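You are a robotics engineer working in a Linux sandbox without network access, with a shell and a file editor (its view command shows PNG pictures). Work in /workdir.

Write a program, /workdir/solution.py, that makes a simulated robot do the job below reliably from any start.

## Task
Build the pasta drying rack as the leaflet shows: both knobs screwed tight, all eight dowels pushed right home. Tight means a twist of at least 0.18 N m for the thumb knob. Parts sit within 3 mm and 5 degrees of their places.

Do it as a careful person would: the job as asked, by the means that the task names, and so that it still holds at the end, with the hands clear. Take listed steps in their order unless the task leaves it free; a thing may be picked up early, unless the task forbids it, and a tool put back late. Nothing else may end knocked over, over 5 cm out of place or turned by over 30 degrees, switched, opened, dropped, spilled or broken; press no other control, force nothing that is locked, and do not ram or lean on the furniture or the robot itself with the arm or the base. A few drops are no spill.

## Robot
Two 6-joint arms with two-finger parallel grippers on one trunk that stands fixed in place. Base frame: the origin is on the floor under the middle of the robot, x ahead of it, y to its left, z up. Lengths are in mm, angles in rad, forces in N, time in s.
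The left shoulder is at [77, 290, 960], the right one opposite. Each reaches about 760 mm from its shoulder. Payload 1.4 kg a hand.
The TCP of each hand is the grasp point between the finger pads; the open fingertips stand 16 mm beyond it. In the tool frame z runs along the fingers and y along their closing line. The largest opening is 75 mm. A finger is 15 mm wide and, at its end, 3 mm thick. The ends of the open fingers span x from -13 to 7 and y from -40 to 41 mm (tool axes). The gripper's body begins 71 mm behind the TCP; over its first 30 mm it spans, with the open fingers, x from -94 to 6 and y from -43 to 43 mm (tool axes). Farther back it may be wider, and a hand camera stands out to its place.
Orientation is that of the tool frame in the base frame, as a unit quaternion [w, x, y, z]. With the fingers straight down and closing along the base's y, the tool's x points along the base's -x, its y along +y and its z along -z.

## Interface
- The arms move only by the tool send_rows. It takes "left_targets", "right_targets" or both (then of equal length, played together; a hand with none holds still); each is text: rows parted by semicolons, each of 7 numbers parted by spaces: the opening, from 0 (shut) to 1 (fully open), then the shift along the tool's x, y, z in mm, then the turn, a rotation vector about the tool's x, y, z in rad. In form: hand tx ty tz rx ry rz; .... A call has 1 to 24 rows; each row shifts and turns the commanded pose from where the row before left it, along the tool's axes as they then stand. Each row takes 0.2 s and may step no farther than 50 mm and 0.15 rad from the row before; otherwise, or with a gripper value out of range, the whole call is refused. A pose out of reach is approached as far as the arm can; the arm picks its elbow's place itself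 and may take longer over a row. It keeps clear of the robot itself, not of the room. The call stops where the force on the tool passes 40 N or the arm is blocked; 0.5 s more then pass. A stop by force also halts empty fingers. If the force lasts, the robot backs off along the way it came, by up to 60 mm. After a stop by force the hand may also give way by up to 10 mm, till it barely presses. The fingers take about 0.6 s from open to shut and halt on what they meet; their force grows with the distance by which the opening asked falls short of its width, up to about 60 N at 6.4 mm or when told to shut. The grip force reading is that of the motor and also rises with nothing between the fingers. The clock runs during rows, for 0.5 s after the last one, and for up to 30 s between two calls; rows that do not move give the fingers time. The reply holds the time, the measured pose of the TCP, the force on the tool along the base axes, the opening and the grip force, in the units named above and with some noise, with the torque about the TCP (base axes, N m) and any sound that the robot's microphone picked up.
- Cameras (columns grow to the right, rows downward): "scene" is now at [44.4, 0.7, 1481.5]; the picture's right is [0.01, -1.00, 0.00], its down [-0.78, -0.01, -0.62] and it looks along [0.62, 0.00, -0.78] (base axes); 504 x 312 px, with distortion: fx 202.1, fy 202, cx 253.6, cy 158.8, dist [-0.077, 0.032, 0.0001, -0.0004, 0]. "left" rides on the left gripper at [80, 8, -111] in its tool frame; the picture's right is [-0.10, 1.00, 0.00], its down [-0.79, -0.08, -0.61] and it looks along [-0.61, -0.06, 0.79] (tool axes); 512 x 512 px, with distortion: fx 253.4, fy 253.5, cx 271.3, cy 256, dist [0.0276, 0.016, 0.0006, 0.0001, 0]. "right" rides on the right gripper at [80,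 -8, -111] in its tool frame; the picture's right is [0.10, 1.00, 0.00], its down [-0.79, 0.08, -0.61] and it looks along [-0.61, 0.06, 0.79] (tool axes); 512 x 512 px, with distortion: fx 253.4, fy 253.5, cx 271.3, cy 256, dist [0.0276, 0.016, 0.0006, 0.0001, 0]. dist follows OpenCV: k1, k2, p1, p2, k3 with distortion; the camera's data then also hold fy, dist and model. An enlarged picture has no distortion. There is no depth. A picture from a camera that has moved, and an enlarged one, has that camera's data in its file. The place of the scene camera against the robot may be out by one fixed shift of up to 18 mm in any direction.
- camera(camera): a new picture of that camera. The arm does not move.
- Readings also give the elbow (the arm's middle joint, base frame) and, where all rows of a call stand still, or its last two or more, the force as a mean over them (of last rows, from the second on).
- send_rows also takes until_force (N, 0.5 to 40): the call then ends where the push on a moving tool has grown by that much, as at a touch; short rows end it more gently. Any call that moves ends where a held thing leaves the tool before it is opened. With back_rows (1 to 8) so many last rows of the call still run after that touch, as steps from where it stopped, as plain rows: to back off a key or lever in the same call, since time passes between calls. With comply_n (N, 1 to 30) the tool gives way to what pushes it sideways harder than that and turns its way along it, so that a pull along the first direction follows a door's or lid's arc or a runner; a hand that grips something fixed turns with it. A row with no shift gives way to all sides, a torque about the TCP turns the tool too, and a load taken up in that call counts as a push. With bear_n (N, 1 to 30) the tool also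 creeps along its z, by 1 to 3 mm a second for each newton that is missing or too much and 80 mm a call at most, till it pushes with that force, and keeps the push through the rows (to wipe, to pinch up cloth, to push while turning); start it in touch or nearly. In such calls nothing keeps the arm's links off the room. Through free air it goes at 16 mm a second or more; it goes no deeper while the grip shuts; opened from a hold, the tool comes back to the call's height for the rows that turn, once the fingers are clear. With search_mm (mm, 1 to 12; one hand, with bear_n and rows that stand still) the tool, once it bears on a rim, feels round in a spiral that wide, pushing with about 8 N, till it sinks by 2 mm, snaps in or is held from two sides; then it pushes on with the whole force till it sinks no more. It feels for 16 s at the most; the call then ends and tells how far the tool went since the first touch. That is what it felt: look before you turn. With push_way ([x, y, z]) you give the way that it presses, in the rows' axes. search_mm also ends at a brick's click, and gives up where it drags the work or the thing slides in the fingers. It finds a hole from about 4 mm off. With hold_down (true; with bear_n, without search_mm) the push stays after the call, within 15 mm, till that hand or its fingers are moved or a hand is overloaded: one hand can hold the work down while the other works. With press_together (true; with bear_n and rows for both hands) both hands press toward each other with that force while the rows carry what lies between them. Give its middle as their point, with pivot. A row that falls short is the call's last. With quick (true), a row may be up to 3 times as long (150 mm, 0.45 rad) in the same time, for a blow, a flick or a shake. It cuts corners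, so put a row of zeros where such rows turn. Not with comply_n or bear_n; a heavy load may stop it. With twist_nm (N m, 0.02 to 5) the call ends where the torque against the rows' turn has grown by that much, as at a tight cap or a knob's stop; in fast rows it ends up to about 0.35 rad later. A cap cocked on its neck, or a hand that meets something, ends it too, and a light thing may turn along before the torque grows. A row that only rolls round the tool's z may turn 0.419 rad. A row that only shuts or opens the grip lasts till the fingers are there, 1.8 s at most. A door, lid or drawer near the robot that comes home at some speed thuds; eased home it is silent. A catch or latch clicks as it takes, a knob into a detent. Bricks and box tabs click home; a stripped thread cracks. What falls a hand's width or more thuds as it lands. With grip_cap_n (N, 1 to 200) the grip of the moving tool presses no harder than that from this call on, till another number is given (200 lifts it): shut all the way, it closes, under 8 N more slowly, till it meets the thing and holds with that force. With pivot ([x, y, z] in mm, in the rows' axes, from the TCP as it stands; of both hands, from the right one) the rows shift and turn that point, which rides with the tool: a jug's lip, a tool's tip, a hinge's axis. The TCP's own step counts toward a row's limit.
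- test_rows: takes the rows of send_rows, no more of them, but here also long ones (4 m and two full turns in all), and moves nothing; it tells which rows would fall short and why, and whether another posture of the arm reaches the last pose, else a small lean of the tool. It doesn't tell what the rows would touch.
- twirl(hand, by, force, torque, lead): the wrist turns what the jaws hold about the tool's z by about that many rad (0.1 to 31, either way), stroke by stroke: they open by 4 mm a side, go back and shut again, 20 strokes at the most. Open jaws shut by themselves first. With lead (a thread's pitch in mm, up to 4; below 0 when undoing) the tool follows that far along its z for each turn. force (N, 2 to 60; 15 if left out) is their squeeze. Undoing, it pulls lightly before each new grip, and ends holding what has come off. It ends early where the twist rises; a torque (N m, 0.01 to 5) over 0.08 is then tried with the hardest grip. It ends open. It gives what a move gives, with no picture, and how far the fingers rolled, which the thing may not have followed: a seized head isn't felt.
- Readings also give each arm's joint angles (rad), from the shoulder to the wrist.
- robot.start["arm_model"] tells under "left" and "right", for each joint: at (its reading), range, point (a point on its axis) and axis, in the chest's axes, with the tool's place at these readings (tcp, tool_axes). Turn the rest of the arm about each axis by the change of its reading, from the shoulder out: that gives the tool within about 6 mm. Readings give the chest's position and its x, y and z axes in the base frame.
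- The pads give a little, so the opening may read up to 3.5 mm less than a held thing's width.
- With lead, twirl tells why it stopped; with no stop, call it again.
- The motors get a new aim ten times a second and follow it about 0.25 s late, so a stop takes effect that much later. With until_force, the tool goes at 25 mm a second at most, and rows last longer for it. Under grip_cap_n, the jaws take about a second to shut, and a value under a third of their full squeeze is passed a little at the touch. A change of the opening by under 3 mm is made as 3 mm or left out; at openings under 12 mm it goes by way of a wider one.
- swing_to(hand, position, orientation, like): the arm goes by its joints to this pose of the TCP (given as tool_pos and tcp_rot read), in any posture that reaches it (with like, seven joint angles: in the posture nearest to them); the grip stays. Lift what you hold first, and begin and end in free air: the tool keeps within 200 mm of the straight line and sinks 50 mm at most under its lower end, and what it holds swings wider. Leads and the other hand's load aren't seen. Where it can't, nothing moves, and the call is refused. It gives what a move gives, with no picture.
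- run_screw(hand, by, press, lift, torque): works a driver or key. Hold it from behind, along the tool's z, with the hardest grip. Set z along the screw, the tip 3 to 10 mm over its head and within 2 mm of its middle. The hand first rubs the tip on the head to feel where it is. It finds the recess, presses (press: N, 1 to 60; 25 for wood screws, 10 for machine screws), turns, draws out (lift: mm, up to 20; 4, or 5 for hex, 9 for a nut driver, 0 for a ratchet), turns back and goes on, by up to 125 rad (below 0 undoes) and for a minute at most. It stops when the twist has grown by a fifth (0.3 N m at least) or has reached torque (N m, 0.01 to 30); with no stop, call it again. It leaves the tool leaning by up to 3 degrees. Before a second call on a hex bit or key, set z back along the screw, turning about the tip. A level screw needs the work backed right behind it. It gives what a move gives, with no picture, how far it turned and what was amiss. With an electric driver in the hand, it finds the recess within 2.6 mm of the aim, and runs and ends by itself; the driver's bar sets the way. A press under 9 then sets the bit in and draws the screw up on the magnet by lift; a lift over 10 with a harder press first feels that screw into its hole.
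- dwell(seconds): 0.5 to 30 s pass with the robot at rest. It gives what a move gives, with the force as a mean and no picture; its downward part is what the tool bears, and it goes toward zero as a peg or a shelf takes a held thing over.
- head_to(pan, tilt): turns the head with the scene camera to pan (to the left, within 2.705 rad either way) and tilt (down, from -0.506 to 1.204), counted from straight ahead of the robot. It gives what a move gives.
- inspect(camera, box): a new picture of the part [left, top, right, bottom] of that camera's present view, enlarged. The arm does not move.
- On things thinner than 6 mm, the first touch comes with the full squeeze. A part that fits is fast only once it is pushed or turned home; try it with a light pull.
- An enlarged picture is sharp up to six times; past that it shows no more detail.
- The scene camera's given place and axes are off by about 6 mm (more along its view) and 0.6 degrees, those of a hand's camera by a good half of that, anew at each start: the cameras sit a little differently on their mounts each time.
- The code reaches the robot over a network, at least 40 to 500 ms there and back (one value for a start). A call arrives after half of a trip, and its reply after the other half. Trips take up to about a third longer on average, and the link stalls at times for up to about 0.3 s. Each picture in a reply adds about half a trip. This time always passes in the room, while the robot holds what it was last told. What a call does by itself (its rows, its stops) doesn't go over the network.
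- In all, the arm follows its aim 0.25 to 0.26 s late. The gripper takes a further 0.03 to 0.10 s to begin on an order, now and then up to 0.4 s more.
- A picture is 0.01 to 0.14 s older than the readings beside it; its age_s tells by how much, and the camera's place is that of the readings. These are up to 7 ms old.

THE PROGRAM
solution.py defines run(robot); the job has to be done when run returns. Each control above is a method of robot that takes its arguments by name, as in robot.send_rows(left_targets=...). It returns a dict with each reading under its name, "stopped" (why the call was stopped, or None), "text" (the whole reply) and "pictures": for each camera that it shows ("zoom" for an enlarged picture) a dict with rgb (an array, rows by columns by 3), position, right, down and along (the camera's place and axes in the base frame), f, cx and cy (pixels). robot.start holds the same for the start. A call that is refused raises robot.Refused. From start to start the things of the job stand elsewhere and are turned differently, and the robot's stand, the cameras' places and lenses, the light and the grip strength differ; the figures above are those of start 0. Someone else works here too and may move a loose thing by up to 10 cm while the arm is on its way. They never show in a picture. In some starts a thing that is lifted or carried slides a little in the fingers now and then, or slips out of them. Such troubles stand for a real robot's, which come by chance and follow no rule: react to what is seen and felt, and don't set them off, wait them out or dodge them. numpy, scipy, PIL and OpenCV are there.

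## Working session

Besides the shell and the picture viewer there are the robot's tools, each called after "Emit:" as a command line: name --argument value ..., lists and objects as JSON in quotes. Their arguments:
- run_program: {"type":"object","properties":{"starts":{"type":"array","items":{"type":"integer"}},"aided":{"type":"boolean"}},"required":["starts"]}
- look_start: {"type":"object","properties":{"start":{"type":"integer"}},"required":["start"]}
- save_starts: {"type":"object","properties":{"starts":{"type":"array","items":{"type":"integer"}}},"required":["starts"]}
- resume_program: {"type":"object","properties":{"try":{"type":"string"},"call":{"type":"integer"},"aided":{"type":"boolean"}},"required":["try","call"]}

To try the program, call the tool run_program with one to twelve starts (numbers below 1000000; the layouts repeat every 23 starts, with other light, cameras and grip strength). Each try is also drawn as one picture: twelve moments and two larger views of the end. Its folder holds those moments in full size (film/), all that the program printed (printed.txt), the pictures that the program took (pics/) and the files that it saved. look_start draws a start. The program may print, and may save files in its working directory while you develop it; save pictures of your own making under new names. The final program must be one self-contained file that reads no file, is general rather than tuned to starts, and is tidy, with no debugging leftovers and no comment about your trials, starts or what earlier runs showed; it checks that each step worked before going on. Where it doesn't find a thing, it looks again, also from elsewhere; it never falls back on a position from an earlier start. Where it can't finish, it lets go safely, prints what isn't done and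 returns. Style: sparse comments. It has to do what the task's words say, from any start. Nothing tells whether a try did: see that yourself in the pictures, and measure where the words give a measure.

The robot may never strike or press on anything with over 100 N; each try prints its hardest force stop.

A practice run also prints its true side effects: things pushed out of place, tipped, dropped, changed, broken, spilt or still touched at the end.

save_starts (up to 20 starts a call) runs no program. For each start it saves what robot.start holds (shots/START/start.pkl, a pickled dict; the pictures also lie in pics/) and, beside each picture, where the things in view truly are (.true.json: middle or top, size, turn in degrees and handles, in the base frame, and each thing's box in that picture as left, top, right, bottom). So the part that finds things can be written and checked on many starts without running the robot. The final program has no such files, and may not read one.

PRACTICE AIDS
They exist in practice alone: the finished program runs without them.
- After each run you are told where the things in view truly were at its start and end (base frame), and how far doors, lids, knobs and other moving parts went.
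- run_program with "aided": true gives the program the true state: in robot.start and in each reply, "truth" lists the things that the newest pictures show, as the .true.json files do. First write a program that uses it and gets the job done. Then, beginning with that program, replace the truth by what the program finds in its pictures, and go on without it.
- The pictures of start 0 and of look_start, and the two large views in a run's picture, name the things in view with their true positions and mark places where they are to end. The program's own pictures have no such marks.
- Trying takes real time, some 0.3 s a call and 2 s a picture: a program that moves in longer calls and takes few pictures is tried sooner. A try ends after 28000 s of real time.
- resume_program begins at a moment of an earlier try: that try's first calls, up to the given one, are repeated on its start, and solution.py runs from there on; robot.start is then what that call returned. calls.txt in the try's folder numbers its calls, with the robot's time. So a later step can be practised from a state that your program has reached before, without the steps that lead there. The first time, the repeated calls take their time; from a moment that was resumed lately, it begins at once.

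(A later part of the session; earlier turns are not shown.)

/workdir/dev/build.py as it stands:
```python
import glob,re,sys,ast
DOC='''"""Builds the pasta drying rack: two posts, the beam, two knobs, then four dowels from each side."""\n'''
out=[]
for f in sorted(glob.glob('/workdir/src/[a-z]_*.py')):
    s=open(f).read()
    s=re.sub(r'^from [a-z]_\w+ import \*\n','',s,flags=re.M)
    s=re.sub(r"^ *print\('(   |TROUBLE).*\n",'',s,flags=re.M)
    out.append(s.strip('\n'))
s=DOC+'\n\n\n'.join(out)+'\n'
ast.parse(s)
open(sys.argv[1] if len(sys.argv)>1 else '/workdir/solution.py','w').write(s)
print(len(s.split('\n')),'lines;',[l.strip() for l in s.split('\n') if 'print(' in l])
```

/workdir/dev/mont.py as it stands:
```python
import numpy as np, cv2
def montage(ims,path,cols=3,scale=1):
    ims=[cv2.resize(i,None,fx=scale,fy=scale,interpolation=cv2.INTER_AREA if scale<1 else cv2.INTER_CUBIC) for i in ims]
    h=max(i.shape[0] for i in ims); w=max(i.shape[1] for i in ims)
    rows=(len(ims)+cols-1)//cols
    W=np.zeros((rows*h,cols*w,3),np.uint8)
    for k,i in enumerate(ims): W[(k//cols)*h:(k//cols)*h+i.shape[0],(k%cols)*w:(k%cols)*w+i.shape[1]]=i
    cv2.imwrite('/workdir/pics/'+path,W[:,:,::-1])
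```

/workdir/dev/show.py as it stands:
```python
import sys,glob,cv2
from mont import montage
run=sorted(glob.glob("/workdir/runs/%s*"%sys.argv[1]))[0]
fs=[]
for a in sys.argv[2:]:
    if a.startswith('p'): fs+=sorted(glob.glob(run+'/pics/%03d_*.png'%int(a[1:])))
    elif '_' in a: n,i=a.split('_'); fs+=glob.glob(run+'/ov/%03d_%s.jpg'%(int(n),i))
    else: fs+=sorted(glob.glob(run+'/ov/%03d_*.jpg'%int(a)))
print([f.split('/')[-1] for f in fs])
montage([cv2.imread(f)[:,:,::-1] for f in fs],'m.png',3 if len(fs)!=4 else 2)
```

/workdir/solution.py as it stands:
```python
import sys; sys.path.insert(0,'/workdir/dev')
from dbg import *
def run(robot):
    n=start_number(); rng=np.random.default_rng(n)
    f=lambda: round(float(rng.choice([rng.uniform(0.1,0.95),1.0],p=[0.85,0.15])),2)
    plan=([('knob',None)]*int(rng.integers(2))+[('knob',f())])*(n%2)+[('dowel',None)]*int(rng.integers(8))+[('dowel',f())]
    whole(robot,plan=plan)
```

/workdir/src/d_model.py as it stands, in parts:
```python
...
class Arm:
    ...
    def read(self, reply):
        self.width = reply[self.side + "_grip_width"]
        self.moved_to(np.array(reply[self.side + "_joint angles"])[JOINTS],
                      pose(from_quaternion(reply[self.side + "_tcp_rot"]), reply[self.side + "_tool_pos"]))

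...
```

```bash
cd /workdir; python3 dev/build.py > /dev/null; awk '/^DROP/{p=1} p' runs/064_start466/log.txt | grep -v "^  fit\|stand off" | cut -c1-170 | head -50; echo ======; awk '/^DROP/{p=1} p' runs/064_start468/log.txt | grep -v "^  fit\|stand off" | cut -c1-170 | head -40
```

```text
DROP dowel 0.79 at [325.22 186.79 962.3 ] call 742
  [743] HEARD ['heard: thud']
DROP  width 0.0 [([289.0, 153.0, 753.0], 36.0, 82)] foot [404.  55. 763.]
   at mind_grips:161 < play:151 < play2:127 < travel:238 < go:239 call 745
TROUBLE Trouble('the dowel slipped from the grip')
STEP recover [False] call 745 t 964 real 1073
STEP confirm [] call 764 t 971 real 1083
   standing out dowel 0.0 0.07 0.02
   standing out dowel 14.9 0.3 0.2
   at confirm:122 < step:89 call 771
TROUBLE Trouble('the dowel has left its place')
STEP recover [False] call 771 t 983 real 1094
ALONG dowel 99 support 0.44 -> 0.44 moved [ 0.  0. -0.] 2.6s
   sighting dowel 0.69 4 False 0.79 69 [263.88 150.29 779.42] [ 0. -0.  1.]
STEP set_dowel [21.0, 1] call 787 t 983 real 1109
   plan left dowel [450.05 387.18 767.45] [ 1.65 -0.    7.01] [ 0.26  0.   -0.97] 8
   look dist 50.9 aside [ 0.7 -0.  -0.4] doubt 0.44 in hand [ 2.6 -0.1  6.6] [  -1.7 -164.5  -14.4]
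   look dist 50.9 aside [ 0.8 -0.  -0.6] doubt 0.26 in hand [ 2.5 -0.1  6.4] [  -1.6 -164.5  -14.5]
  [802] F0 out 40.0 dist 41.9 aside [ 2.  -0.   0.7] ang [ 0.2 -0.4  0.2] trim [0. 0. 0.] [0. 0. 0.] F [-2.   1.1 -0.9] w 10.9
  [803] F0 out 38.0 dist 39.4 aside [ 0.8 -0.  -0.3] ang [ 0.1 -0.2 -0.2] trim [ 0.7 -0.   0.2] [ 0.1 -0.1  0.1] F [-1.8  1.4 -0.2] w 10.9
  [804] F0 out 36.0 dist 36.9 aside [ 0.1 -0.  -1.2] ang [ 0.3 -0.  -0.2] trim [ 1.  -0.   0.1] [ 0.1 -0.2  0. ] F [-3.4  2.2 -0.3] w 10.8
  [805] F0 out 34.0 dist 35.6 aside [-0.1 -0.  -0.3] ang [ 0.   0.1 -0.1] trim [ 1.  -0.  -0.3] [ 0.2 -0.2 -0. ] F [ 3.1 -1.2  1.6] w 10.8
  [806] F0 out 32.0 dist 33.7 aside [ 0.3 -0.   0.3] ang [-0.2  0.  -0. ] trim [ 1.  -0.  -0.4] [ 0.2 -0.2 -0.1] F [-1.8  1.3 -0.2] w 10.8
  [807] F0 out 30.0 dist 31.2 aside [-0.1  0.  -0.2] ang [-0.3  0.  -0. ] trim [ 1.1 -0.  -0.3] [ 0.1 -0.2 -0.1] F [-6.   4.1 -3.4] w 10.8
  [808] F0 out 28.0 dist 29.5 aside [-0.5  0.   0.1] ang [-0.2  0.1 -0. ] trim [ 1.1 -0.  -0.3] [ 0.  -0.2 -0.1] F [-2.4  1.7 -2. ] w 10.8
  [809] F0 out 26.0 dist 27.0 aside [-0.4  0.   0.1] ang [-0.2  0.1 -0. ] trim [ 0.9 -0.  -0.3] [-0.  -0.1 -0.1] F [-2.1  1.9 -1.8] w 10.8
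   look dist 26.4 aside [-0.8  0.   0. ] doubt 0.22 in hand [ 2.5 -0.1  6.3] [  -1.6 -164.5  -14.5]
  [813] F0 out 24.8 dist 26.7 aside [-0.4  0.  -0.2] ang [-0.   0.1  0.2] trim [ 0.7 -0.  -0.3] [-0.  -0.1 -0.1] F [-1.3  0.5 -0.5] w 10.9
  [814] F0 out 23.6 dist 25.8 aside [ 0.4 -0.   0. ] ang [-0.   0.1  0.3] trim [ 0.6 -0.  -0.3] [-0.  -0.1 -0. ] F [-1.5  1.7 -1.6] w 10.9
  [815] F0 out 22.4 dist 23.9 aside [ 0.9 -0.  -0. ] ang [-0.   0.1  0.3] trim [ 0.7 -0.  -0.3] [-0.1 -0.1  0.1] F [-2.5  1.  -0.1] w 10.9
  [816] F0 out 21.2 dist 23.5 aside [ 0.  -0.  -0.1] ang [ 0.1 -0.  -0. ] trim [ 0.9 -0.  -0.3] [-0.1 -0.1  0.1] F [-7.1  2.7 -2.6] w 10.8
  [817] F0 out 20.0 dist 21.9 aside [ 0.2 -0.  -0.6] ang [ 0.2 -0.1 -0.1] trim [ 0.9 -0.  -0.4] [-0.  -0.1  0.1] F [-1.3  0.6 -1.9] w 10.9
  [818] F0 out 18.0 dist 19.8 aside [-0.6  0.  -0.5] ang [ 0.2  0.  -0.1] trim [ 0.9 -0.  -0.4] [-0.  -0.1  0.1] F [-4.   2.3 -3.6] w 10.9
  [819] F0 out 16.0 dist 18.6 aside [-0.2  0.  -0.4] ang [-0.   0.  -0.1] trim [ 0.9 -0.  -0.4] [-0.  -0.1  0.1] F [-1.9  1.  -0.9] w 10.9
  [820] F0 out 14.0 dist 17.1 aside [ 0.6 -0.  -0.4] ang [-0.4 -0.2 -0.3] trim [ 0.9 -0.  -0.4] [-0.  -0.1  0.1] F [-2.9  1.5 -1.6] w 10.9
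  [821] F0 out 12.0 dist 16.3 aside [ 0.3 -0.  -0.4] ang [-0.4 -0.3 -0.5] trim [ 0.9 -0.  -0.4] [-0.  -0.1  0.1] F [-3.2  3.2 -1.5] w 10.9
  [822] F0 out 10.0 dist 15.8 aside [ 0.5 -0.  -0.4] ang [-0.6 -0.3 -0.6] trim [ 0.9 -0.  -0.4] [-0.  -0.1  0.1] F [-3.   3.4 -1.8] w 10.9
  [823] F0 out 8.0 dist 14.8 aside [ 0.5 -0.  -0.9] ang [-0.9 -0.2 -0.6] trim [ 0.9 -0.  -0.4] [-0.  -0.1  0.1] F [ 3.7 -2.3  3. ] w 10.9
  [824] F0 out 13.3 dist 15.5 aside [ 0.4 -0.  -0.8] ang [-0.8  0.1 -0.4] trim [ 0.4 -0.   0.5] [-0.  -0.1  0.1] F [ 2.1 -1.1  2.9] w 10.9
   look dist 19.0 aside [-0.3  0.  -0.2] doubt 0.23 in hand [ 2.5 -0.1  6.2] [  -1.6 -164.4  -14.5]
  [828] F0 out 23.0 dist 22.2 aside [ 0.5 -0.   0.4] ang [-0.3  0.1 -0.1] trim [ 0.4 -0.   0.5] [-0.  -0.1  0.1] F [ 0.2 -1.2  0.1] w 10.8
  [829] F0 out 35.0 dist 33.2 aside [-1.  -0.   2.1] ang [-0.1 -0.2 -0.1] trim [ 0.9 -0.  -0.4] [-0.  -0.1  0.1] F [ 2.5 -1.3  0. ] w 10.8
  [830] F0 out 33.0 dist 32.7 aside [-0.8 -0.   1.9] ang [-0.1 -0.2 -0.1] trim [ 0.6 -0.   0.4] [-0.1 -0.2  0.1] F [ 2.8 -1.7  1.2] w 10.9
  [831] F0 out 31.0 dist 32.5 aside [-0.5 -0.   2. ] ang [-0.1 -0.2 -0. ] trim [ 0.3 -0.   1. ] [-0.1 -0.2  0. ] F [ 0.5  0.1 -2.2] w 10.9
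  [832] F0 out 29.0 dist 30.8 aside [-0.2 -0.   0.8] ang [-0.  -0.3 -0.1] trim [ 0.1 -0.   1.7] [-0.1 -0.3  0. ] F [-1.2  1.7 -2. ] w 10.9
  [833] F0 out 27.0 dist 27.2 aside [ 0.3  0.  -0.3] ang [ 0.  -0.  -0.1] trim [ 0.1 -0.   2. ] [-0.2 -0.4 -0. ] F [ 1.9 -0.2  1.3] w 10.9
  [834] F0 out 25.8 dist 27.0 aside [ 0.5  0.  -0.5] ang [ 0. -0.  0.] trim [ 0.1 -0.   1.9] [-0.2 -0.4 -0.1] F [ 0.3  0.3 -1. ] w 10.9
  [835] F0 out 24.6 dist 26.1 aside [ 0.2  0.  -1.5] ang [ 0.1  0.  -0. ] trim [ 0.2 -0.   1.8] [-0.1 -0.4 -0.1] F [-2.7  1.3 -1. ] w 10.9
  [836] F0 out 23.4 dist 24.4 aside [ 0.4  0.  -1.6] ang [ 0.1  0.2 -0.1] trim [ 0.3 -0.   1.5] [-0.1 -0.4 -0.1] F [-2.1  1.2 -0.9] w 10.9
  [837] F0 out 22.2 dist 24.1 aside [ 0.1  0.  -1.3] ang [ 0.   0.1 -0. ] trim [ 0.4 -0.   1.1] [-0.1 -0.3 -0.1] F [-1.5  1.2 -1.7] w 10.9
======
DROP dowel 0.15 at [ 435.36 -394.38  855.04] call 1114
DROP  width 0.0 [([430.0, -399.0, 753.0], 92.0, 95)] foot [415.  57. 763.]
   at mind_grips:161 < play:151 < play2:127 < travel:238 < go:239 call 1117
TROUBLE Trouble('the dowel slipped from the grip')
STEP recover [False] call 1117 t 1350 real 1587
STEP confirm [] call 1131 t 1357 real 1595
   standing out dowel 0.0 0.06 0.0
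   standing out dowel 14.9 0.13 0.74
   at confirm:122 < step:89 call 1137
TROUBLE Trouble('the dowel has left its place')
STEP recover [False] call 1137 t 1369 real 1605
   sighting dowel 0.72 2 False 0.95 62 [ 433.86 -393.87  746.59] [0. 0. 1.]
STEP set_dowel [-21.0, -1] call 1148 t 1369 real 1615
   plan right dowel [ 502.96 -222.42  766.63] [ 1.65 -0.    7.01] [ 0.26  0.   -0.97] 7
   look dist 52.3 aside [-3.9  0.2 -1.8] doubt 0.47 in hand [ 1.8 -0.   2.8] [   0.1 -165.1    0.1]
   look dist 52.2 aside [-3.6  0.2 -2.1] doubt 0.26 in hand [1.8 0.1 2.4] [   0.  -165.2    0.2]
  [1166] F0 out 40.0 dist 43.2 aside [ 0.5 -0.   0.1] ang [ 0.2 -0.1  0.1] trim [0. 0. 0.] [0. 0. 0.] F [-7.7 -6.7 -4. ] w 11.0
  [1167] F0 out 38.0 dist 40.7 aside [ 0.2 -0.  -0.6] ang [ 0.1 -0.   0.1] trim [ 0.2 -0.   0. ] [ 0.1 -0.   0. ] F [-3.8 -4.  -3.1] w 11.0
  [1168] F0 out 36.0 dist 38.3 aside [-0.6  0.   0.1] ang [ 0.1 -0.   0.1] trim [ 0.2 -0.  -0.2] [ 0.1 -0.   0.1] F [-3.8 -3.1 -1.7] w 11.0
  [1169] F0 out 34.0 dist 36.0 aside [-1.1  0.1 -0.4] ang [ 0.   0.1 -0. ] trim [ 0.  -0.  -0.1] [ 0.1 -0.   0.1] F [-4.9 -4.  -1.9] w 11.0
  [1170] F0 out 32.0 dist 34.0 aside [-0.3  0.   0.1] ang [ 0.   0.1 -0. ] trim [-0.4  0.  -0.3] [ 0.1 -0.   0.1] F [-3.7 -2.7 -2.2] w 11.0
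  [1171] F0 out 30.0 dist 31.2 aside [-0.2  0.  -0.4] ang [-0.2  0.1 -0.1] trim [-0.4  0.  -0.2] [0.1 0.  0.1] F [-2.2 -1.6 -0.8] w 11.0
  [1172] F0 out 28.0 dist 29.2 aside [-0.1  0.  -0.8] ang [-0.3  0.2 -0.1] trim [-0.5  0.  -0.4] [0.  0.1 0. ] F [-2.2 -2.8 -0.6] w 11.0
  [1173] F0 out 26.0 dist 27.3 aside [ 0.3 -0.  -0.8] ang [-0.3  0.2 -0.1] trim [-0.5  0.  -0.7] [-0.   0.1  0. ] F [-1.4 -2.2 -1.6] w 11.0
   look dist 27.7 aside [ 0.3 -0.  -0.6] doubt 0.23 in hand [1.8 0.1 2.4] [  -0.  -165.2    0.2]
  [1177] F0 out 24.8 dist 26.6 aside [ 1.2 -0.1  0.3] ang [-0.1  0.1 -0.1] trim [-0.5  0.  -0.8] [-0.1  0.1 -0. ] F [-2.3 -2.3 -1.4] w 11.0
  [1178] F0 out 23.6 dist 24.2 aside [ 0.9 -0.  -0.7] ang [-0.2  0.2 -0.1] trim [-0.2  0.  -0.7] [-0.1  0.1 -0. ] F [2.1 0.  0.4] w 11.0
  [1179] F0 out 22.4 dist 23.1 aside [ 1.8 -0.1  0.1] ang [-0.2 -0.2 -0.2] trim [ 0.   0.  -0.9] [-0.1  0.2 -0.1] F [-3.3 -2.3 -0.2] w 11.0
  [1180] F0 out 21.2 dist 21.5 aside [ 0.3 -0.  -0.3] ang [-0.4  0.  -0.2] trim [ 0.4 -0.  -0.9] [-0.2  0.2 -0.1] F [-5.7 -4.1 -2.9] w 11.0
  [1181] F0 out 19.2 dist 20.7 aside [-1.2  0.1  0.6] ang [-0.1  0.1  0.2] trim [ 0.4 -0.  -0.9] [-0.2  0.2 -0.1] F [-8.4 -6.2 -5.1] w 11.0
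  [1182] F0 out 17.2 dist 17.7 aside [-0.8  0.   0.2] ang [0.  0.  0.3] trim [ 0.4 -0.  -0.9] [-0.2  0.2 -0.1] F [-5.4 -5.  -4.3] w 11.0
  [1183] F0 out 15.2 dist 17.0 aside [-0.5  0.  -0.3] ang [0.  0.  0.4] trim [ 0.4 -0.  -0.9] [-0.2  0.2 -0.1] F [-3.9 -2.3 -0.9] w 11.0
  [1184] F0 out 13.2 dist 16.2 aside [-0.7  0.  -0.5] ang [ 0.2 -0.2  0.5] trim [ 0.4 -0.  -0.9] [-0.2  0.2 -0.1] F [1.2 0.7 1.1] w 11.0
  [1185] F0 out 11.2 dist 15.5 aside [-0.6  0.  -0.5] ang [ 0.6 -0.2  0.5] trim [ 0.4 -0.  -0.9] [-0.2  0.2 -0.1] F [-2.9 -2.7 -1.6] w 11.0
  [1186] F0 out 9.2 dist 15.1 aside [-0.   0.  -0.4] ang [ 0.6 -0.3  0.5] trim [ 0.4 -0.  -0.9] [-0.2  0.2 -0.1] F [-8.6 -7.4 -3.2] w 11.0
  [1187] F0 out 7.2 dist 14.5 aside [-0.   0.  -0.6] ang [ 0.9 -0.6  0.4] trim [ 0.4 -0.  -0.9] [-0.2  0.2 -0.1] F [-3.7 -3.1 -0.9] w 11.0
  [1188] F0 out 13.0 dist 14.3 aside [ 0.   0.  -0.9] ang [ 0.8 -0.3  0.2] trim [ 0.4 -0.  -0.2] [-0.2  0.2 -0.1] F [3.2 1.6 2.2] w 11.0
   look dist 19.1 aside [-0.6  0.  -0. ] doubt 0.24 in hand [1.8 0.1 2.3] [  -0.1 -165.3    0.2]
  [1192] F0 out 23.4 dist 21.5 aside [-1.7  0.1 -0. ] ang [ 0.2 -0.1  0.1] trim [ 0.4 -0.  -0.2] [-0.2  0.2 -0.1] F [1.3 0.9 1. ] w 11.0
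  [1193] F0 out 35.0 dist 34.8 aside [0.5 0.  2.9] ang [ 0.6 -0.3  0.1] trim [ 0.4 -0.  -0.9] [-0.2  0.2 -0.1] F [4.5 4.4 1.4] w 11.0
```

```bash
cd /workdir; grep -B14 -A8 "fingers missed" runs/064_start465/log.txt | grep -v "^  fit" | cut -c1-200
```

```text
   swing right 35.0 96.0 0.0
   stand off 0 [0. 0. 0. 0. 0. 0. 0. 0. 0. 0.]
   stroke 0 to go 5.32 gap 6.26 trim [-0.21  0.22 -0.06]
   stroke 2 to go 4.78 gap 5.83 trim [ 0.65 -0.77 -0.03]
   at screw_down:351 < set_knob:378 < step:89 call 606
TROUBLE Trouble('the fingers missed the knob')
STEP recover [False] call 606 t 722 real 838
   stand off 1 [-4.  0. -3. -4.  0. -4.  0. -3. -4.  0.]
```

```bash
cd /workdir; cat > dev/brief.sh <<'EOF'
#!/bin/bash
# brief.sh RUN [FROM-PATTERN]: the log without fits and feed moves
awk -v p="${2:-.}" '$0~p{on=1} on' /workdir/runs/$1*/log.txt | grep -v "^  fit\|stand off\|\] F[0-9.]* out\|look dist\|TEXT\|yaw .* twist" | cut -c1-170
EOF
chmod +x dev/brief.sh; dev/brief.sh 064_start466 "sighting dowel 0.69" | head -42; echo =====;  dev/brief.sh 064_start468 "sighting dowel 0.72" | tail -22; grep -B8 "at screw_down:351" runs/064_start465/log.txt | cut -c1-200;  grep -A12 "fingers missed" runs/064_start465/log.txt | cut -c1-150
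```

```text
   sighting dowel 0.69 4 False 0.79 69 [263.88 150.29 779.42] [ 0. -0.  1.]
STEP set_dowel [21.0, 1] call 787 t 983 real 1109
   plan left dowel [450.05 387.18 767.45] [ 1.65 -0.    7.01] [ 0.26  0.   -0.97] 8
STEP confirm [] call 859 t 1061 real 1208
   standing out dowel 0.34 0.99 1.0
STEP set_dowel [-21.0, 1] call 861 t 1061 real 1215
   plan left dowel [263.86 150.35 779.44] [ 4.58 -0.    6.46] [ 0.09  0.   -1.  ] 9
ALONG dowel 99 support 0.17 -> 0.16 moved [12.4 -0.   0. ] 7.3s
   plan left dowel [275.81 145.46 779.45] [ 1.65 -0.    7.01] [ 0.26  0.   -0.97] 9
ALONG dowel 99 support 0.09 -> 0.09 moved [-0.  0. -0.] 9.6s
   at close_on:279 < take:264 < bring:47 < set_dowel:387 < step:89 call 874
TROUBLE Missing('the dowel is not in the fingers')
STEP recover [False] call 874 t 1088 real 1253
ALONG dowel 99 support 0.59 -> 0.59 moved [ 0.1 -0.   0. ] 6.3s
ALONG dowel 99 support 0.44 -> 0.44 moved [-0.  0. -0.] 1.8s
STEP set_dowel [-21.0, 1] call 891 t 1091 real 1273
   plan left dowel [277.98 144.2  780.13] [ 1.65 -0.    7.01] [ 0.26  0.   -0.97] 9
ALONG dowel 99 support 0.23 -> 0.23 moved [ 0. -0. -0.] 8.7s
   at close_on:279 < take:264 < bring:47 < set_dowel:387 < step:89 call 902
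TROUBLE Missing('the dowel is not in the fingers')
STEP recover [False] call 902 t 1114 real 1293
ALONG dowel 99 support 0.51 -> 0.51 moved [ 0. -0. -0.] 4.2s
ALONG dowel 99 support 0.44 -> 0.44 moved [-0.  0. -0.] 6.3s
STEP set_dowel [-21.0, 1] call 919 t 1118 real 1316
   plan left dowel [277.99 144.19 780.12] [ 1.65 -0.    7.01] [ 0.26  0.   -0.97] 9
ALONG dowel 99 support 0.28 -> 0.26 moved [-0. -0. -0.] 11.7s
   at close_on:279 < take:264 < bring:47 < set_dowel:387 < step:89 call 928
TROUBLE Missing('the dowel is not in the fingers')
STEP recover [True] call 928 t 1139 real 1336
ALONG dowel 99 support 0.51 -> 0.51 moved [-0. -0. -0.] 6.9s
STEP set_dowel [-21.0, 1] call 945 t 1143 real 1357
   plan left dowel [277.99 144.19 780.12] [ 1.65 -0.    7.01] [ 0.26  0.   -0.97] 9
ALONG dowel 99 support 0.49 -> 0.46 moved [ 0. -0.  0.] 9.7s
   at close_on:279 < take:264 < bring:47 < set_dowel:387 < step:89 call 953
TROUBLE Missing('the dowel is not in the fingers')
STEP recover [False] call 953 t 1162 real 1378
ALONG dowel 99 support 0.51 -> 0.51 moved [-0. -0. -0.] 4.7s
STEP set_dowel [-21.0, 1] call 970 t 1166 real 1396
   plan left dowel [278.06 144.06 780.12] [ 1.65 -0.    7.01] [ 0.26  0.   -0.97] 9
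ALONG dowel 99 support 0.21 -> 0.18 moved [0. 0. 0.] 8.8s
   at close_on:279 < take:264 < bring:47 < set_dowel:387 < step:89 call 981
TROUBLE Missing('the dowel is not in the fingers')
=====
STEP recover [False] call 1276 t 1461 real 1906
   sighting dowel 0.72 2 False 1.0 64 [ 435.04 -397.88  746.61] [0. 0. 1.]
STEP set_dowel [-63.0, -1] call 1286 t 1461 real 1923
   at fetch:164 < bring:55 < set_dowel:387 < step:89 call 1286
TROUBLE Trouble('no dowel lies where a hand can take it')
Traceback (most recent call last):
  File "/workdir/dev/dbg.py", line 158, in whole
    job.build(); job.report(); print('FINISHED call',job.count,'t',job.reply['clock']); verdict(job)
    ~~~~~~~~~^^
  File "/workdir/src/l_run.py", line 55, in build
    step(*arguments)
    ~~~~^^^^^^^^^^^^
  File "/workdir/dev/dbg.py", line 89, in step
    r=method(job,*a)
  File "/workdir/src/k_build.py", line 387, in set_dowel
    feed = self.bring(near or self.dowels, DOWEL_GRIPS, self.beam, seats)
  File "/workdir/src/k_build.py", line 55, in bring
    self.fetch(bodies, grips, goals)
    ~~~~~~~~~~^^^^^^^^^^^^^^^^^^^^^^
  File "/workdir/src/i_hand.py", line 164, in fetch
    raise Trouble(f"no {bodies[0].name} lies where a hand can take it")
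g_motion.Trouble: no dowel lies where a hand can take it
  fit406 [598] r2 t=694 (0.4s) s=2.9 be:0.70/209 po:0.69/26 kn:0.56/61
  fit407 [598] r2 t=694 (0.3s) s=2.5 be:0.68/207 po:0.66/26 kn:0.57/61
  fit408 [598] r2 t=694 (0.2s) s=2.4 be:0.68/207 po:0.67/26 kn:0.56/61
   stroke 0 to go 5.32 gap 6.26 trim [-0.21  0.22 -0.06]
  fit409 [603] r2 t=710 (0.4s) s=3.2 be:0.65/206 po:0.61/25 kn:0.57/62
  fit410 [603] r2 t=710 (0.6s) s=2.6 be:0.66/206 po:0.61/25 kn:0.57/62
  fit411 [603] r2 t=710 (0.5s) s=2.5 be:0.67/206 po:0.61/25 kn:0.57/62
   stroke 2 to go 4.78 gap 5.83 trim [ 0.65 -0.77 -0.03]
   at screw_down:351 < set_knob:378 < step:89 call 606
TROUBLE Trouble('the fingers missed the knob')
STEP recover [False] call 606 t 722 real 838
   stand off 1 [-4.  0. -3. -4.  0. -4.  0. -3. -4.  0.]
  fit412 [617] s3 t=730 (1.0s) s=3.2 fo:0.53/111 be:0.55/108 po:0.11/35 kn:0.16/40
  fit413 [617] s3 t=730 (0.6s) s=2.2 fo:0.99/111 be:0.99/108 po:1.00/35 kn:0.97/40
  fit414 [618] s5 t=730 (0.2s) s=0.0 do:1.00/74
  fit415 [618] s5 t=730 (0.4s) s=0.0 do:1.00/74
  fit416 [619] s5 t=730 (0.2s) s=0.1 do:1.00/68
  fit417 [619] s5 t=730 (0.1s) s=0.1 do:1.00/68
  fit418 [620] s5 t=730 (0.1s) s=0.1 do:0.99/68
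  fit419 [620] s5 t=730 (0.1s) s=0.2 do:0.99/68
  fit420 [621] s5 t=730 (0.1s) s=0.1 do:1.00/74
  fit421 [621] s5 t=730 (0.1s) s=0.1 do:1.00/74
```

```bash
cd /workdir; grep -B42 "at screw_down:351" runs/064_start465/log.txt | grep -v "\] F[0-9.]* out" | cut -c1-200 | head -34; cd dev; python3 show.py 064_start465 406 409 412 413;  python3 -c "
import cv2; im=cv2.imread('/workdir/pics/m.png'); cv2.imwrite('/workdir/pics/m.png',cv2.resize(im,None,fx=0.9,fy=0.9,interpolation=cv2.INTER_AREA))"
```

```text
  fit397 [581] s5+r3+r2+l4 t=670 (1.9s) s=5.6 fo:0.31/39 be:0.53/554 po:0.52/46
  fit398 [581] s5+r3+r2+l4 t=670 (0.6s) s=5.8 fo:1.00/40 be:0.97/543 po:0.86/43
  fit399 [581] s5+r3+r2+l4 t=670 (0.6s) s=2.5 fo:0.95/40 be:0.97/543 po:0.88/42
  fit400 [581] s5+r3+r2+l4 t=670 (0.4s) s=1.2 kn:0.73/252
  fit401 [581] s5+r3+r2+l4 t=670 (0.6s) s=0.8 kn:0.88/246
   look dist -3.7 aside [-0.1 -0.7  0. ] doubt 0.57 in hand [ 8.9 -0.  16.6] [  -0.3 -136.5   -0.6]
   knob rests -3.719362698568638 [-0.08 -0.7   0.02]
   turned 66
  fit402 [588] l4+r2+s5 t=679 (0.6s) s=1.6 kn:0.96/95 be:0.53/292
   pull: hand rose 2.29 from -3.48 risen -3.27 aim [ 0.05 -0.54  7.5 ]
   stand off 0 [-2. -0. -2. -2.  0. -2. -0. -2. -2.  0.]
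   swing right 35.0 96.0 0.0
   stand off 0 [0. 0. 0. 0. 0. 0. 0. 0. 0. 0.]
  fit403 [595] r3 t=691 (0.8s) s=0.7 be:0.27/192 po:0.26/41 kn:0.41/82
  fit404 [595] r3 t=691 (1.0s) s=4.3 be:0.65/202 po:0.57/14 kn:0.44/87
  fit405 [595] r3 t=691 (0.9s) s=4.1 be:0.66/202 po:0.57/14 kn:0.42/87
  fit406 [598] r2 t=694 (0.4s) s=2.9 be:0.70/209 po:0.69/26 kn:0.56/61
  fit407 [598] r2 t=694 (0.3s) s=2.5 be:0.68/207 po:0.66/26 kn:0.57/61
  fit408 [598] r2 t=694 (0.2s) s=2.4 be:0.68/207 po:0.67/26 kn:0.56/61
   stroke 0 to go 5.32 gap 6.26 trim [-0.21  0.22 -0.06]
  fit409 [603] r2 t=710 (0.4s) s=3.2 be:0.65/206 po:0.61/25 kn:0.57/62
  fit410 [603] r2 t=710 (0.6s) s=2.6 be:0.66/206 po:0.61/25 kn:0.57/62
  fit411 [603] r2 t=710 (0.5s) s=2.5 be:0.67/206 po:0.61/25 kn:0.57/62
   stroke 2 to go 4.78 gap 5.83 trim [ 0.65 -0.77 -0.03]
   at screw_down:351 < set_knob:378 < step:89 call 606
['406_0.jpg', '409_0.jpg', '412_0.jpg', '413_0.jpg']
```

View /workdir/pics/m.png

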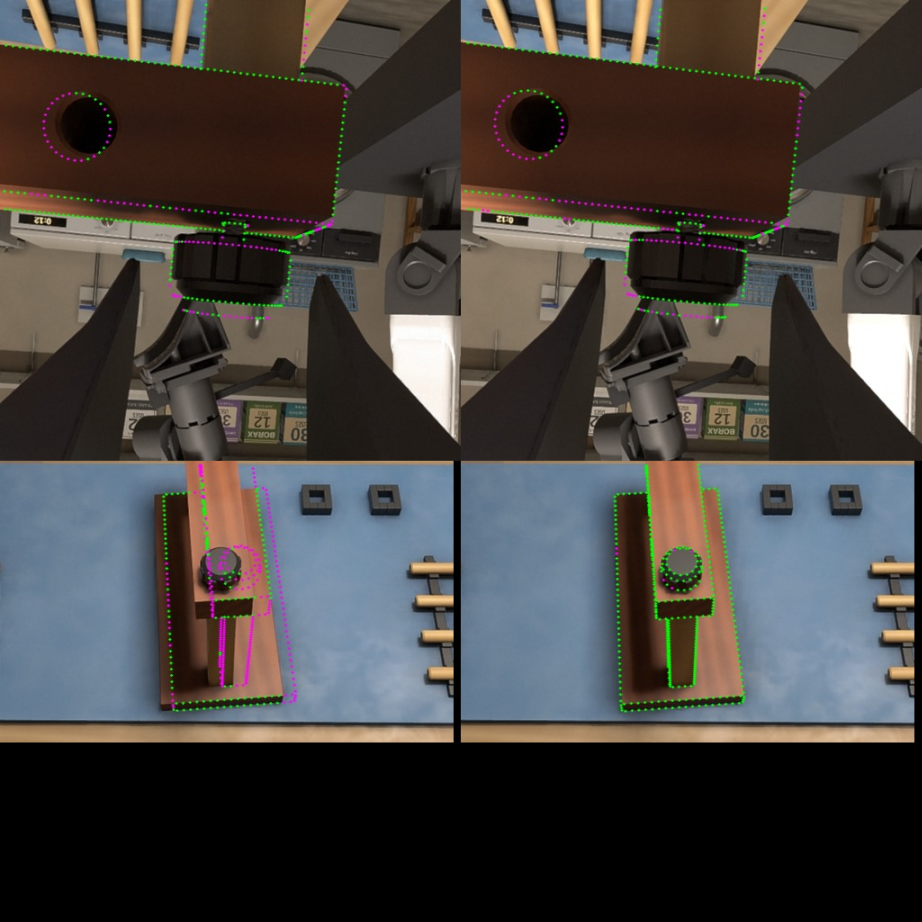

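```bash
cd /workdir; grep -B24 "fit397 " runs/064_start465/log.txt | cut -c1-190; echo; cat runs/064_*/log.txt runs/059_*/log.txt | grep "knob rests" | awk '{printf "%.1f ", $3}'; echo; cat runs/064_*/log.txt runs/059_*/log.txt | grep "pull:" | awk '{printf "%s/%s ", $4,$8}'; echo; python3 - <<'EOF'
import glob,re,numpy as np
A=[]
for f in glob.glob('/workdir/runs/064_*/log.txt')+glob.glob('/workdir/runs/059_*/log.txt'):
    L=open(f).read().split('\n')
    for i,l in enumerate(L):
        if l.startswith('   stroke'):
            best=0
            for k in (1,2,3):
                v=np.array(re.findall(r'\w\w:([\d.]+)/(\d+)',L[i-k]),float)
                if len(v): best=max(best,(v[:,0]*v[:,1]).sum()/v[:,1].sum())
            A.append(best)
print(len(A),np.percentile(A,[0,0.5,1,2,5,10,25,50]).round(2))
EOF
```

```text
  fit396 [556] s5+r3+r2+l4 t=650 (0.6s) s=0.5 kn:0.94/245
   look dist -0.4 aside [ 1.2 -0.6 -0. ] doubt 0.56 in hand [ 7.9  0.  17.8] [  -0.1 -139.8   -0.3]
  [557] TEXT right lag [-0.2  6.6 15.6] [ 2.9 -0.9  0.9] q [ 0.74  0.05  1.74  0.74  1.24 -0.32] ["right joints allow a turn about the tool's z of: [2.443, -1.745]"]
  [557] F0 out 18.5 dist 3.4 aside [-0.4  7.1 -0. ] ang [ 2.7 -0.9  1. ] trim [0.  0.7 0. ] [ 0.2  0.  -0.1] F [-2.3 -1.4 -6.9] w 30.0
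  [558] F0 out 17.0 dist 3.3 aside [-0.1  6.8 -0. ] ang [ 2.7 -0.9  1. ] trim [0.  0.7 0. ] [ 0.2  0.  -0.1] F [-0.4  0.  -4.4] w 30.0
  [559] F0 out 15.5 dist 3.3 aside [-0.2  7.  -0. ] ang [ 2.5 -0.9  1.1] trim [0.  0.7 0. ] [ 0.2  0.  -0.1] F [-0.6  0.4 -2.9] w 30.0
  [560] F0 out 14.0 dist 3.3 aside [-0.2  7.2 -0. ] ang [ 2.5 -1.   0.9] trim [0.  0.7 0. ] [ 0.2  0.  -0.1] F [ 1.2  0.2 -2.1] w 30.0
  [561] F0 out 12.5 dist 3.1 aside [-0.2  6.9 -0. ] ang [ 2.6 -1.   0.9] trim [0.  0.7 0. ] [ 0.2  0.  -0.1] F [ 1.5  1.3 -0.6] w 30.0
  [562] F0 out 11.0 dist 2.1 aside [-0.1  6.2 -0. ] ang [ 2.4 -1.   0.9] trim [0.  0.7 0. ] [ 0.2  0.  -0.1] F [2.2 1.9 1. ] w 30.0
  [563] F0 out 9.5 dist 1.8 aside [ 0.4  6.6 -0. ] ang [ 2.4 -0.9  0.9] trim [0.  0.7 0. ] [ 0.2  0.  -0.1] F [ 1.5 -0.4  1.6] w 30.0
  [564] F0 out 8.0 dist 1.2 aside [ 1.   6.4 -0. ] ang [ 2.1 -0.8  0.9] trim [0.  0.7 0. ] [ 0.2  0.  -0.1] F [3.7 2.1 2. ] w 30.0
  [565] F0 out 6.5 dist 1.1 aside [ 0.1  6.3 -0. ] ang [ 1.9 -0.8  0.9] trim [0.  0.7 0. ] [ 0.2  0.  -0.1] F [1.3 1.1 2. ] w 30.0
  [566] F0 out 5.0 dist 0.8 aside [ 0.6  6.1 -0. ] ang [ 1.8 -0.7  0.8] trim [0.  0.7 0. ] [ 0.2  0.  -0.1] F [2.1 0.6 1.5] w 30.0
  [567] F0 out 3.5 dist 0.4 aside [ 0.5  6.2 -0. ] ang [ 1.7 -0.8  0.7] trim [0.  0.7 0. ] [ 0.2  0.  -0.1] F [0.3 1.5 2.1] w 30.0
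  [568] F0 out 2.0 dist -0.3 aside [ 0.5  5.9 -0. ] ang [ 1.5 -0.6  0.6] trim [0.  0.7 0. ] [ 0.2  0.  -0.1] F [1.  0.  1.9] w 30.0
  [569] F0 out 0.5 dist -1.0 aside [ 1.2  5.5 -0. ] ang [ 1.5 -0.6  0.6] trim [0.  0.7 0. ] [ 0.2  0.  -0.1] F [0.9 0.  2. ] w 30.0
  [570] F0 out -1.0 dist -2.9 aside [ 1.3  5.6 -0. ] ang [ 1.4 -0.5  0.6] trim [0.  0.7 0. ] [ 0.2  0.  -0.1] F [0.7 1.3 1.3] w 30.0
  [571] F0 out -2.5 dist -3.3 aside [ 1.7  5.4 -0. ] ang [ 1.1 -0.5  0.5] trim [0.  0.7 0. ] [ 0.2  0.  -0.1] F [0.9 0.2 1.8] w 30.0
  [572] F0 out -4.0 dist -3.4 aside [ 1.5  4.3 -0. ] ang [ 0.9 -0.5  0.3] trim [0.  0.7 0. ] [ 0.2  0.  -0.1] F [1.6 0.7 3.7] w 30.0
  [573] F0 out -5.5 dist -3.2 aside [ 1.8  3.4 -0. ] ang [ 0.6 -0.4  0.5] trim [0.  0.7 0. ] [ 0.2  0.  -0.1] F [4.1 1.3 5.2] w 30.0
  [574] F0 out -7.0 dist -3.2 aside [ 1.5  3.1 -0. ] ang [ 0.3 -0.2  0.6] trim [0.  0.7 0. ] [ 0.2  0.  -0.1] F [3.7 2.4 4.7] w 30.0
  [575] F0 out -8.5 dist -3.4 aside [ 2.   1.7 -0. ] ang [ 0.  -0.2  0.5] trim [0.  0.7 0. ] [ 0.2  0.  -0.1] F [ 1.7 -0.3  5.8] w 30.0
  [576] F0 out -10.0 dist -3.1 aside [ 1.6  1.  -0. ] ang [-0.2 -0.1  0.3] trim [0.  0.7 0. ] [ 0.2  0.  -0.1] F [ 1.2 -0.3  4.9] w 30.0
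  [577] F0 out -11.5 dist -3.6 aside [ 1.5  0.4 -0. ] ang [-0.6 -0.   0.3] trim [0.  0.7 0. ] [ 0.2  0.  -0.1] F [ 0.8 -0.5  8.7] w 30.0
  fit397 [581] s5+r3+r2+l4 t=670 (1.9s) s=5.6 fo:0.31/39 be:0.53/554 po:0.52/46

0.4 -0.4 -0.5 -0.5 -0.5 -0.6 -0.5 -3.7 -0.4 -0.4 -0.4 -0.5 -0.5 -0.4 -0.4 -0.5 -0.4 -0.4 -0.4 -0.5 -0.3 -0.4 -0.6 -0.6 -0.5 -0.4 -0.5 -0.4 0.4 -0.5 -0.5 -0.4 -0.5 -0.5 -0.6 -0.4 -0.4 16.8 16.9 16.8 16.9 16.7 16.9 16.8 16.9 17.0 16.8 16.8 16.9 17.0 16.9 16.9 16.9 16.9 16.8 16.7 16.9 16.8 16.8 16.8 16.8 16.8 16.7 16.7 16.7 16.8 16.7 -0.5 -0.5 -0.4 -0.5 -0.5 -0.3 
2.96/-0.2 2.3/-0.6 3.46/-0.5 2.38/-0.49 4.96/-0.94 1.85/1.69 2.29/-3.27 3.49/-0.69 2.59/-0.45 3.71/-0.83 3.27/-0.64 2.64/-0.67 2.23/-0.54 2.49/-0.57 2.91/-0.29 3.7/-0.78 2.24/-0.47 4.34/-0.98 2.16/-0.75 4.49/-0.86 1.95/-0.64 3.15/-0.42 2.65/-0.75 3.91/0.02 2.82/-0.51 1.94/-0.06 2.41/-0.43 4.76/6.19 3.47/-0.48 2.42/-0.48 4.57/-0.79 1.76/-0.49 0.88/-0.23 3.29/-0.65 4.4/-0.68 1.59/-0.71 2.17/21.1 3.19/21.05 4.54/22.84 2.39/20.61 3.17/22.52 3.16/21.26 2.17/23.43 3.52/20.77 4.84/21.51 4.08/21.34 3.02/22.41 3.14/23.3 3.42/22.22 2.4/25.38 2.97/20.48 5.11/26.46 1.57/19.1 2.54/24.83 3.02/22.08 2.28/20.59 2.09/27.26 3.25/20.24 2.72/22.27 2.59/20.98 3.16/28.29 3.31/27.59 3.67/23.9 3.22/22.58 3.11/26.29 2.16/18.81 2.7/-0.63 1.59/-0.45 1.06/-0.61 2.81/-0.52 2.07/-0.61 2.7/-0.69 
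599 [0.64 0.81 0.82 0.83 0.85 0.86 0.91 0.96]
```

```bash
cd /workdir; grep -B8 "sighting dowel 0.69" runs/064_start466/log.txt | cut -c1-120 | head -9; grep -A7 "plan left dowel \[263.86" runs/064_start466/log.txt | cut -c1-150; cat src/f_find.py | sed -n 1,121p
```

```text
  fit538 [784] s5 t=983 (0.1s) s=0.1 do:0.37/58
ALONG dowel 99 support 0.44 -> 0.44 moved [ 0.  0. -0.] 2.6s
  fit539 [785] s5 t=983 (0.1s) s=0.1 kn:0.94/65
  fit540 [786] s5 t=983 (0.1s) s=0.4 kn:0.91/49
  fit541 [787] s4 t=983 (0.1s) s=0.9 do:0.78/54
  fit542 [787] s4 t=983 (0.1s) s=0.8 do:0.79/59
  fit543 [787] s4 t=983 (0.1s) s=1.2 do:0.79/69
  fit544 [787] s4 t=983 (0.1s) s=0.9 do:0.78/69
   sighting dowel 0.69 4 False 0.79 69 [263.88 150.29 779.42] [ 0. -0.  1.]
   plan left dowel [263.86 150.35 779.44] [ 4.58 -0.    6.46] [ 0.09  0.   -1.  ] 9
   stand off 0 [ 0. -0. -2. -5. -5.  0. -0. -5. -5. -5.]
  fit589 [864] l2+s5 t=1068 (0.7s) s=2.2 bo:0.97/53 fo:0.92/139 po:0.96/114 do:0.59/181 do:0.73/14 do:1.00/4
  fit590 [864] l2+s5 t=1068 (0.4s) s=2.2 bo:0.97/53 fo:0.92/139 po:0.96/114 do:0.60/180 do:0.73/14 do:1.00/4
  fit591 [864] l2+s5 t=1068 (0.4s) s=2.3 bo:0.97/52 fo:0.92/140 po:0.96/114 do:0.61/180 do:0.71/14 do:1.00/4
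  fit592 [864] l2+s5 t=1068 (0.4s) s=2.3 bo:0.97/53 fo:0.92/136 po:0.96/114 do:0.64/181 do:0.68/14 do:1.00/4
  fit593 [864] l2+s5 t=1068 (0.1s) s=0.1 do:0.58/181
  fit594 [864] l2+s5 t=1068 (0.2s) s=0.4 do:0.57/185
from e_fit import *

CELL, UNSEEN = 2.0, 0.25


def patch(xs, ys, z):
    return [(x, y, z) for x in xs for y in ys]


def slab_pattern(length, width, z, clear=5.0):
    """Points on a flat top, and points on either side of it that should be of another colour."""
    xs, ys = np.linspace(3 - length / 2, length / 2 - 3, 9), np.linspace(3 - width / 2, width / 2 - 3, 3)
    ends = patch((-length / 2 - clear, length / 2 + clear), ys, z)
    return patch(xs, ys, z), [patch(xs, [side * (width / 2 + clear)], z) + ends for side in (-1, 1)]


def disc(radius, z, count=12):
    return [(radius * np.cos(t), radius * np.sin(t), z) for t in np.arange(count) * 2 * np.pi / count]


POST_PATTERN = [(x, 0, z) for x in (-9, 0) for z in (26, 38, 50, 62)], [[(0, y, z) for y in (-23, 23) for z in (26, 38, 50)]]
HOLDER_PATTERN = patch((-15,), (-12, 0, 12), 10) + patch((-8, 0), (-14, 14), 15)
REST_PATTERN = patch((-52, 52), (-17, -13, 13, 17), 11)
KNOB_PATTERN = disc(13, 10), [disc(24, 9)]
KNOB_TOP = disc(7, 16, 6)
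UNDERSIDE_PATTERN = disc(7, 10, 6) + disc(11, 10), [disc(24, 9)]
HALF_TURN = np.arange(-90, 90, 3.0) * DEG


class Survey:
    """Pictures of the work area laid out as maps seen from above, to be searched for what is not yet known.

    Besides the materials there is a map "new", of what has changed off the board since the earlier pictures.
    """

    def __init__(self, world, views, earlier):
        self.world, self.views, self.earlier, self.frame = world, views, earlier, world.board.pose()
        self.grid = np.stack(np.meshgrid(np.arange(-300, 330, CELL), np.arange(-540, 540, CELL), indexing="ij"), -1)
        self.shape, self.maps = self.grid.shape[:2], {}

    def unexplained(self, view, colour):
        free = np.ones(view.rgb.shape[:2], np.uint8)
        boxes = [apply(body.pose(), corners(*box)) for body in self.world.bodies for box in body.shape.boxes
                 if body.is_known() and body.name != "board" and (body.name != "foot" or colour in ("red", "new"))]
        for box in boxes + [corners(*TRUNK[0]) - EX * 30]:
            uv, depth = view.project(box)
            if depth.min() > 20:
                cv2.fillConvexPoly(free, cv2.convexHull(np.clip(uv, -9000, 9000).round().astype(np.int32)), 0)
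        for arm in self.world.arms.values():
            centres, radii = arm.balls(arm.true_q(), arm.width)
            for uv, depth, radius in zip(*view.project(centres[0]), radii):
                if depth > 2 * radius and np.abs(uv).max() < 3000:
                    cv2.circle(free, tuple(uv.round().astype(int).tolist()), int(radius * view.f[0] / depth), 0, -1)
        return free

    def change(self, view, earlier, P):
        now, before = view.sample(view.project(P)[0]), earlier.sample(earlier.project(P)[0])
        differs = np.abs(np.log(now + 10) - np.log(before + 10)).max(-1)
        lit = soft((now.max(-1) / (before.max(-1) + 1) - 0.7) / 0.05)
        return soft((differs - 0.12) / 0.025) * lit * earlier.shows(P) * (np.abs(self.grid) > BOARD[:2] / 2 - 20).any(-1)

    def layer(self, colour, z):
        if (colour, z) not in self.maps:
            P = apply(self.frame, np.dstack([self.grid, np.full(self.shape, z)]))
            total, count = np.zeros((2,) + self.shape, np.float32)
            for k, view in enumerate(self.views[:len(self.earlier)] if colour == "new" else self.views):
                uv, depth = view.project(P)
                uv = np.clip(uv, -10, 5000).astype(np.float32)
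                shown = cv2.remap(self.unexplained(view, colour), uv[..., 0], uv[..., 1], cv2.INTER_NEAREST)
                shown = shown * (depth > 20) * (view.f[0] / np.maximum(depth, 20)) ** 2
                total += shown * (self.change(view, self.earlier[k], P) if colour == "new"
                                  else likeness(view.sample(uv), colour, view.camera.cast))
                count += shown
            self.maps[colour, z] = np.where(count > 0, total / np.maximum(count, 1e-6), UNSEEN).astype(np.float32)
        return self.maps[colour, z]

    def mean(self, colour, points, yaw=0.0):
        total = np.zeros(self.shape, np.float32)
        for x, y, z in np.array(points) @ rot(EZ * yaw).T:
            move = np.float32([[1, 0, -round(y / CELL)], [0, 1, -round(x / CELL)]])
            total += cv2.warpAffine(self.layer(colour, round(z)), move, self.shape[::-1], flags=cv2.INTER_NEAREST, borderValue=UNSEEN)
        return total / len(points)

    def at(self, colour, points, X):
        cell = np.round((X[:2, 3] - self.grid[0, 0]) / CELL).astype(int)
        return self.mean(colour, points, heading(X))[tuple(cell)]

    def search(self, colour, inside, sides, yaws=(0.0,), count=1, apart=25.0, bonus=0.0):
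        """The best places as (score, pose on the board)."""
        best, turn = np.full(self.shape, -9, np.float32), np.zeros(self.shape)
        for yaw in yaws:
            score = self.mean(colour, inside, yaw) - np.max([self.mean(colour, side, yaw) for side in sides], 0) + bonus
            turn[score > best] = yaw
            best = np.maximum(best, score)
        span, found = np.abs(np.array(inside)).max(0)[:2] + apart, []
        for _ in range(count):
            at = np.unravel_index(best.argmax(), self.shape)
            X = flat(np.r_[self.grid[at], 0], turn[at])
            found.append((float(best[at]), X))
            best[(np.abs((self.grid - self.grid[at]) @ X[:2, :2]) < span).all(-1)] = -9
        return found


def find_board(view):
    """The board's pose from its blue outline; its known size gives the height."""
    blue = (likeness(cv2.blur(view.rgb, (3, 3)), "blue", view.camera.cast) > 0.5).astype(np.uint8)
    blue = cv2.morphologyEx(blue, cv2.MORPH_OPEN, np.ones((2, 2)))
    count, labels, stats, _ = cv2.connectedComponentsWithStats(blue)
    if count < 2 or stats[1:, 4].max() < 800:
        return None
    eye = view.camera.point()
    level = eye[2] - 700
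    clouds = {k: view.on_level(np.argwhere(labels == k)[:, ::-1], level)[:, :2]
              for k in range(1, count) if stats[k, 4] > 0.1 * stats[1:, 4].max()}
    main = clouds[1 + stats[1:, 4].argmax()].mean(0)
    cloud = np.vstack([c for c in clouds.values() if (np.abs(c.mean(0) - main) < BOARD[:2] * [0.5, 0.8]).all()])
    centre, size, angle = cv2.minAreaRect(cloud.astype(np.float32))
    if abs(max(size) / max(min(size), 1) / (BOARD[1] / BOARD[0]) - 1) > 0.12:
        return None
    place = eye + (np.r_[centre, level] - eye) * BOARD[1] / max(size)
    return flat(place, wrap(angle * DEG + (np.pi / 2 if size[0] > size[1] else 0), np.pi))
```

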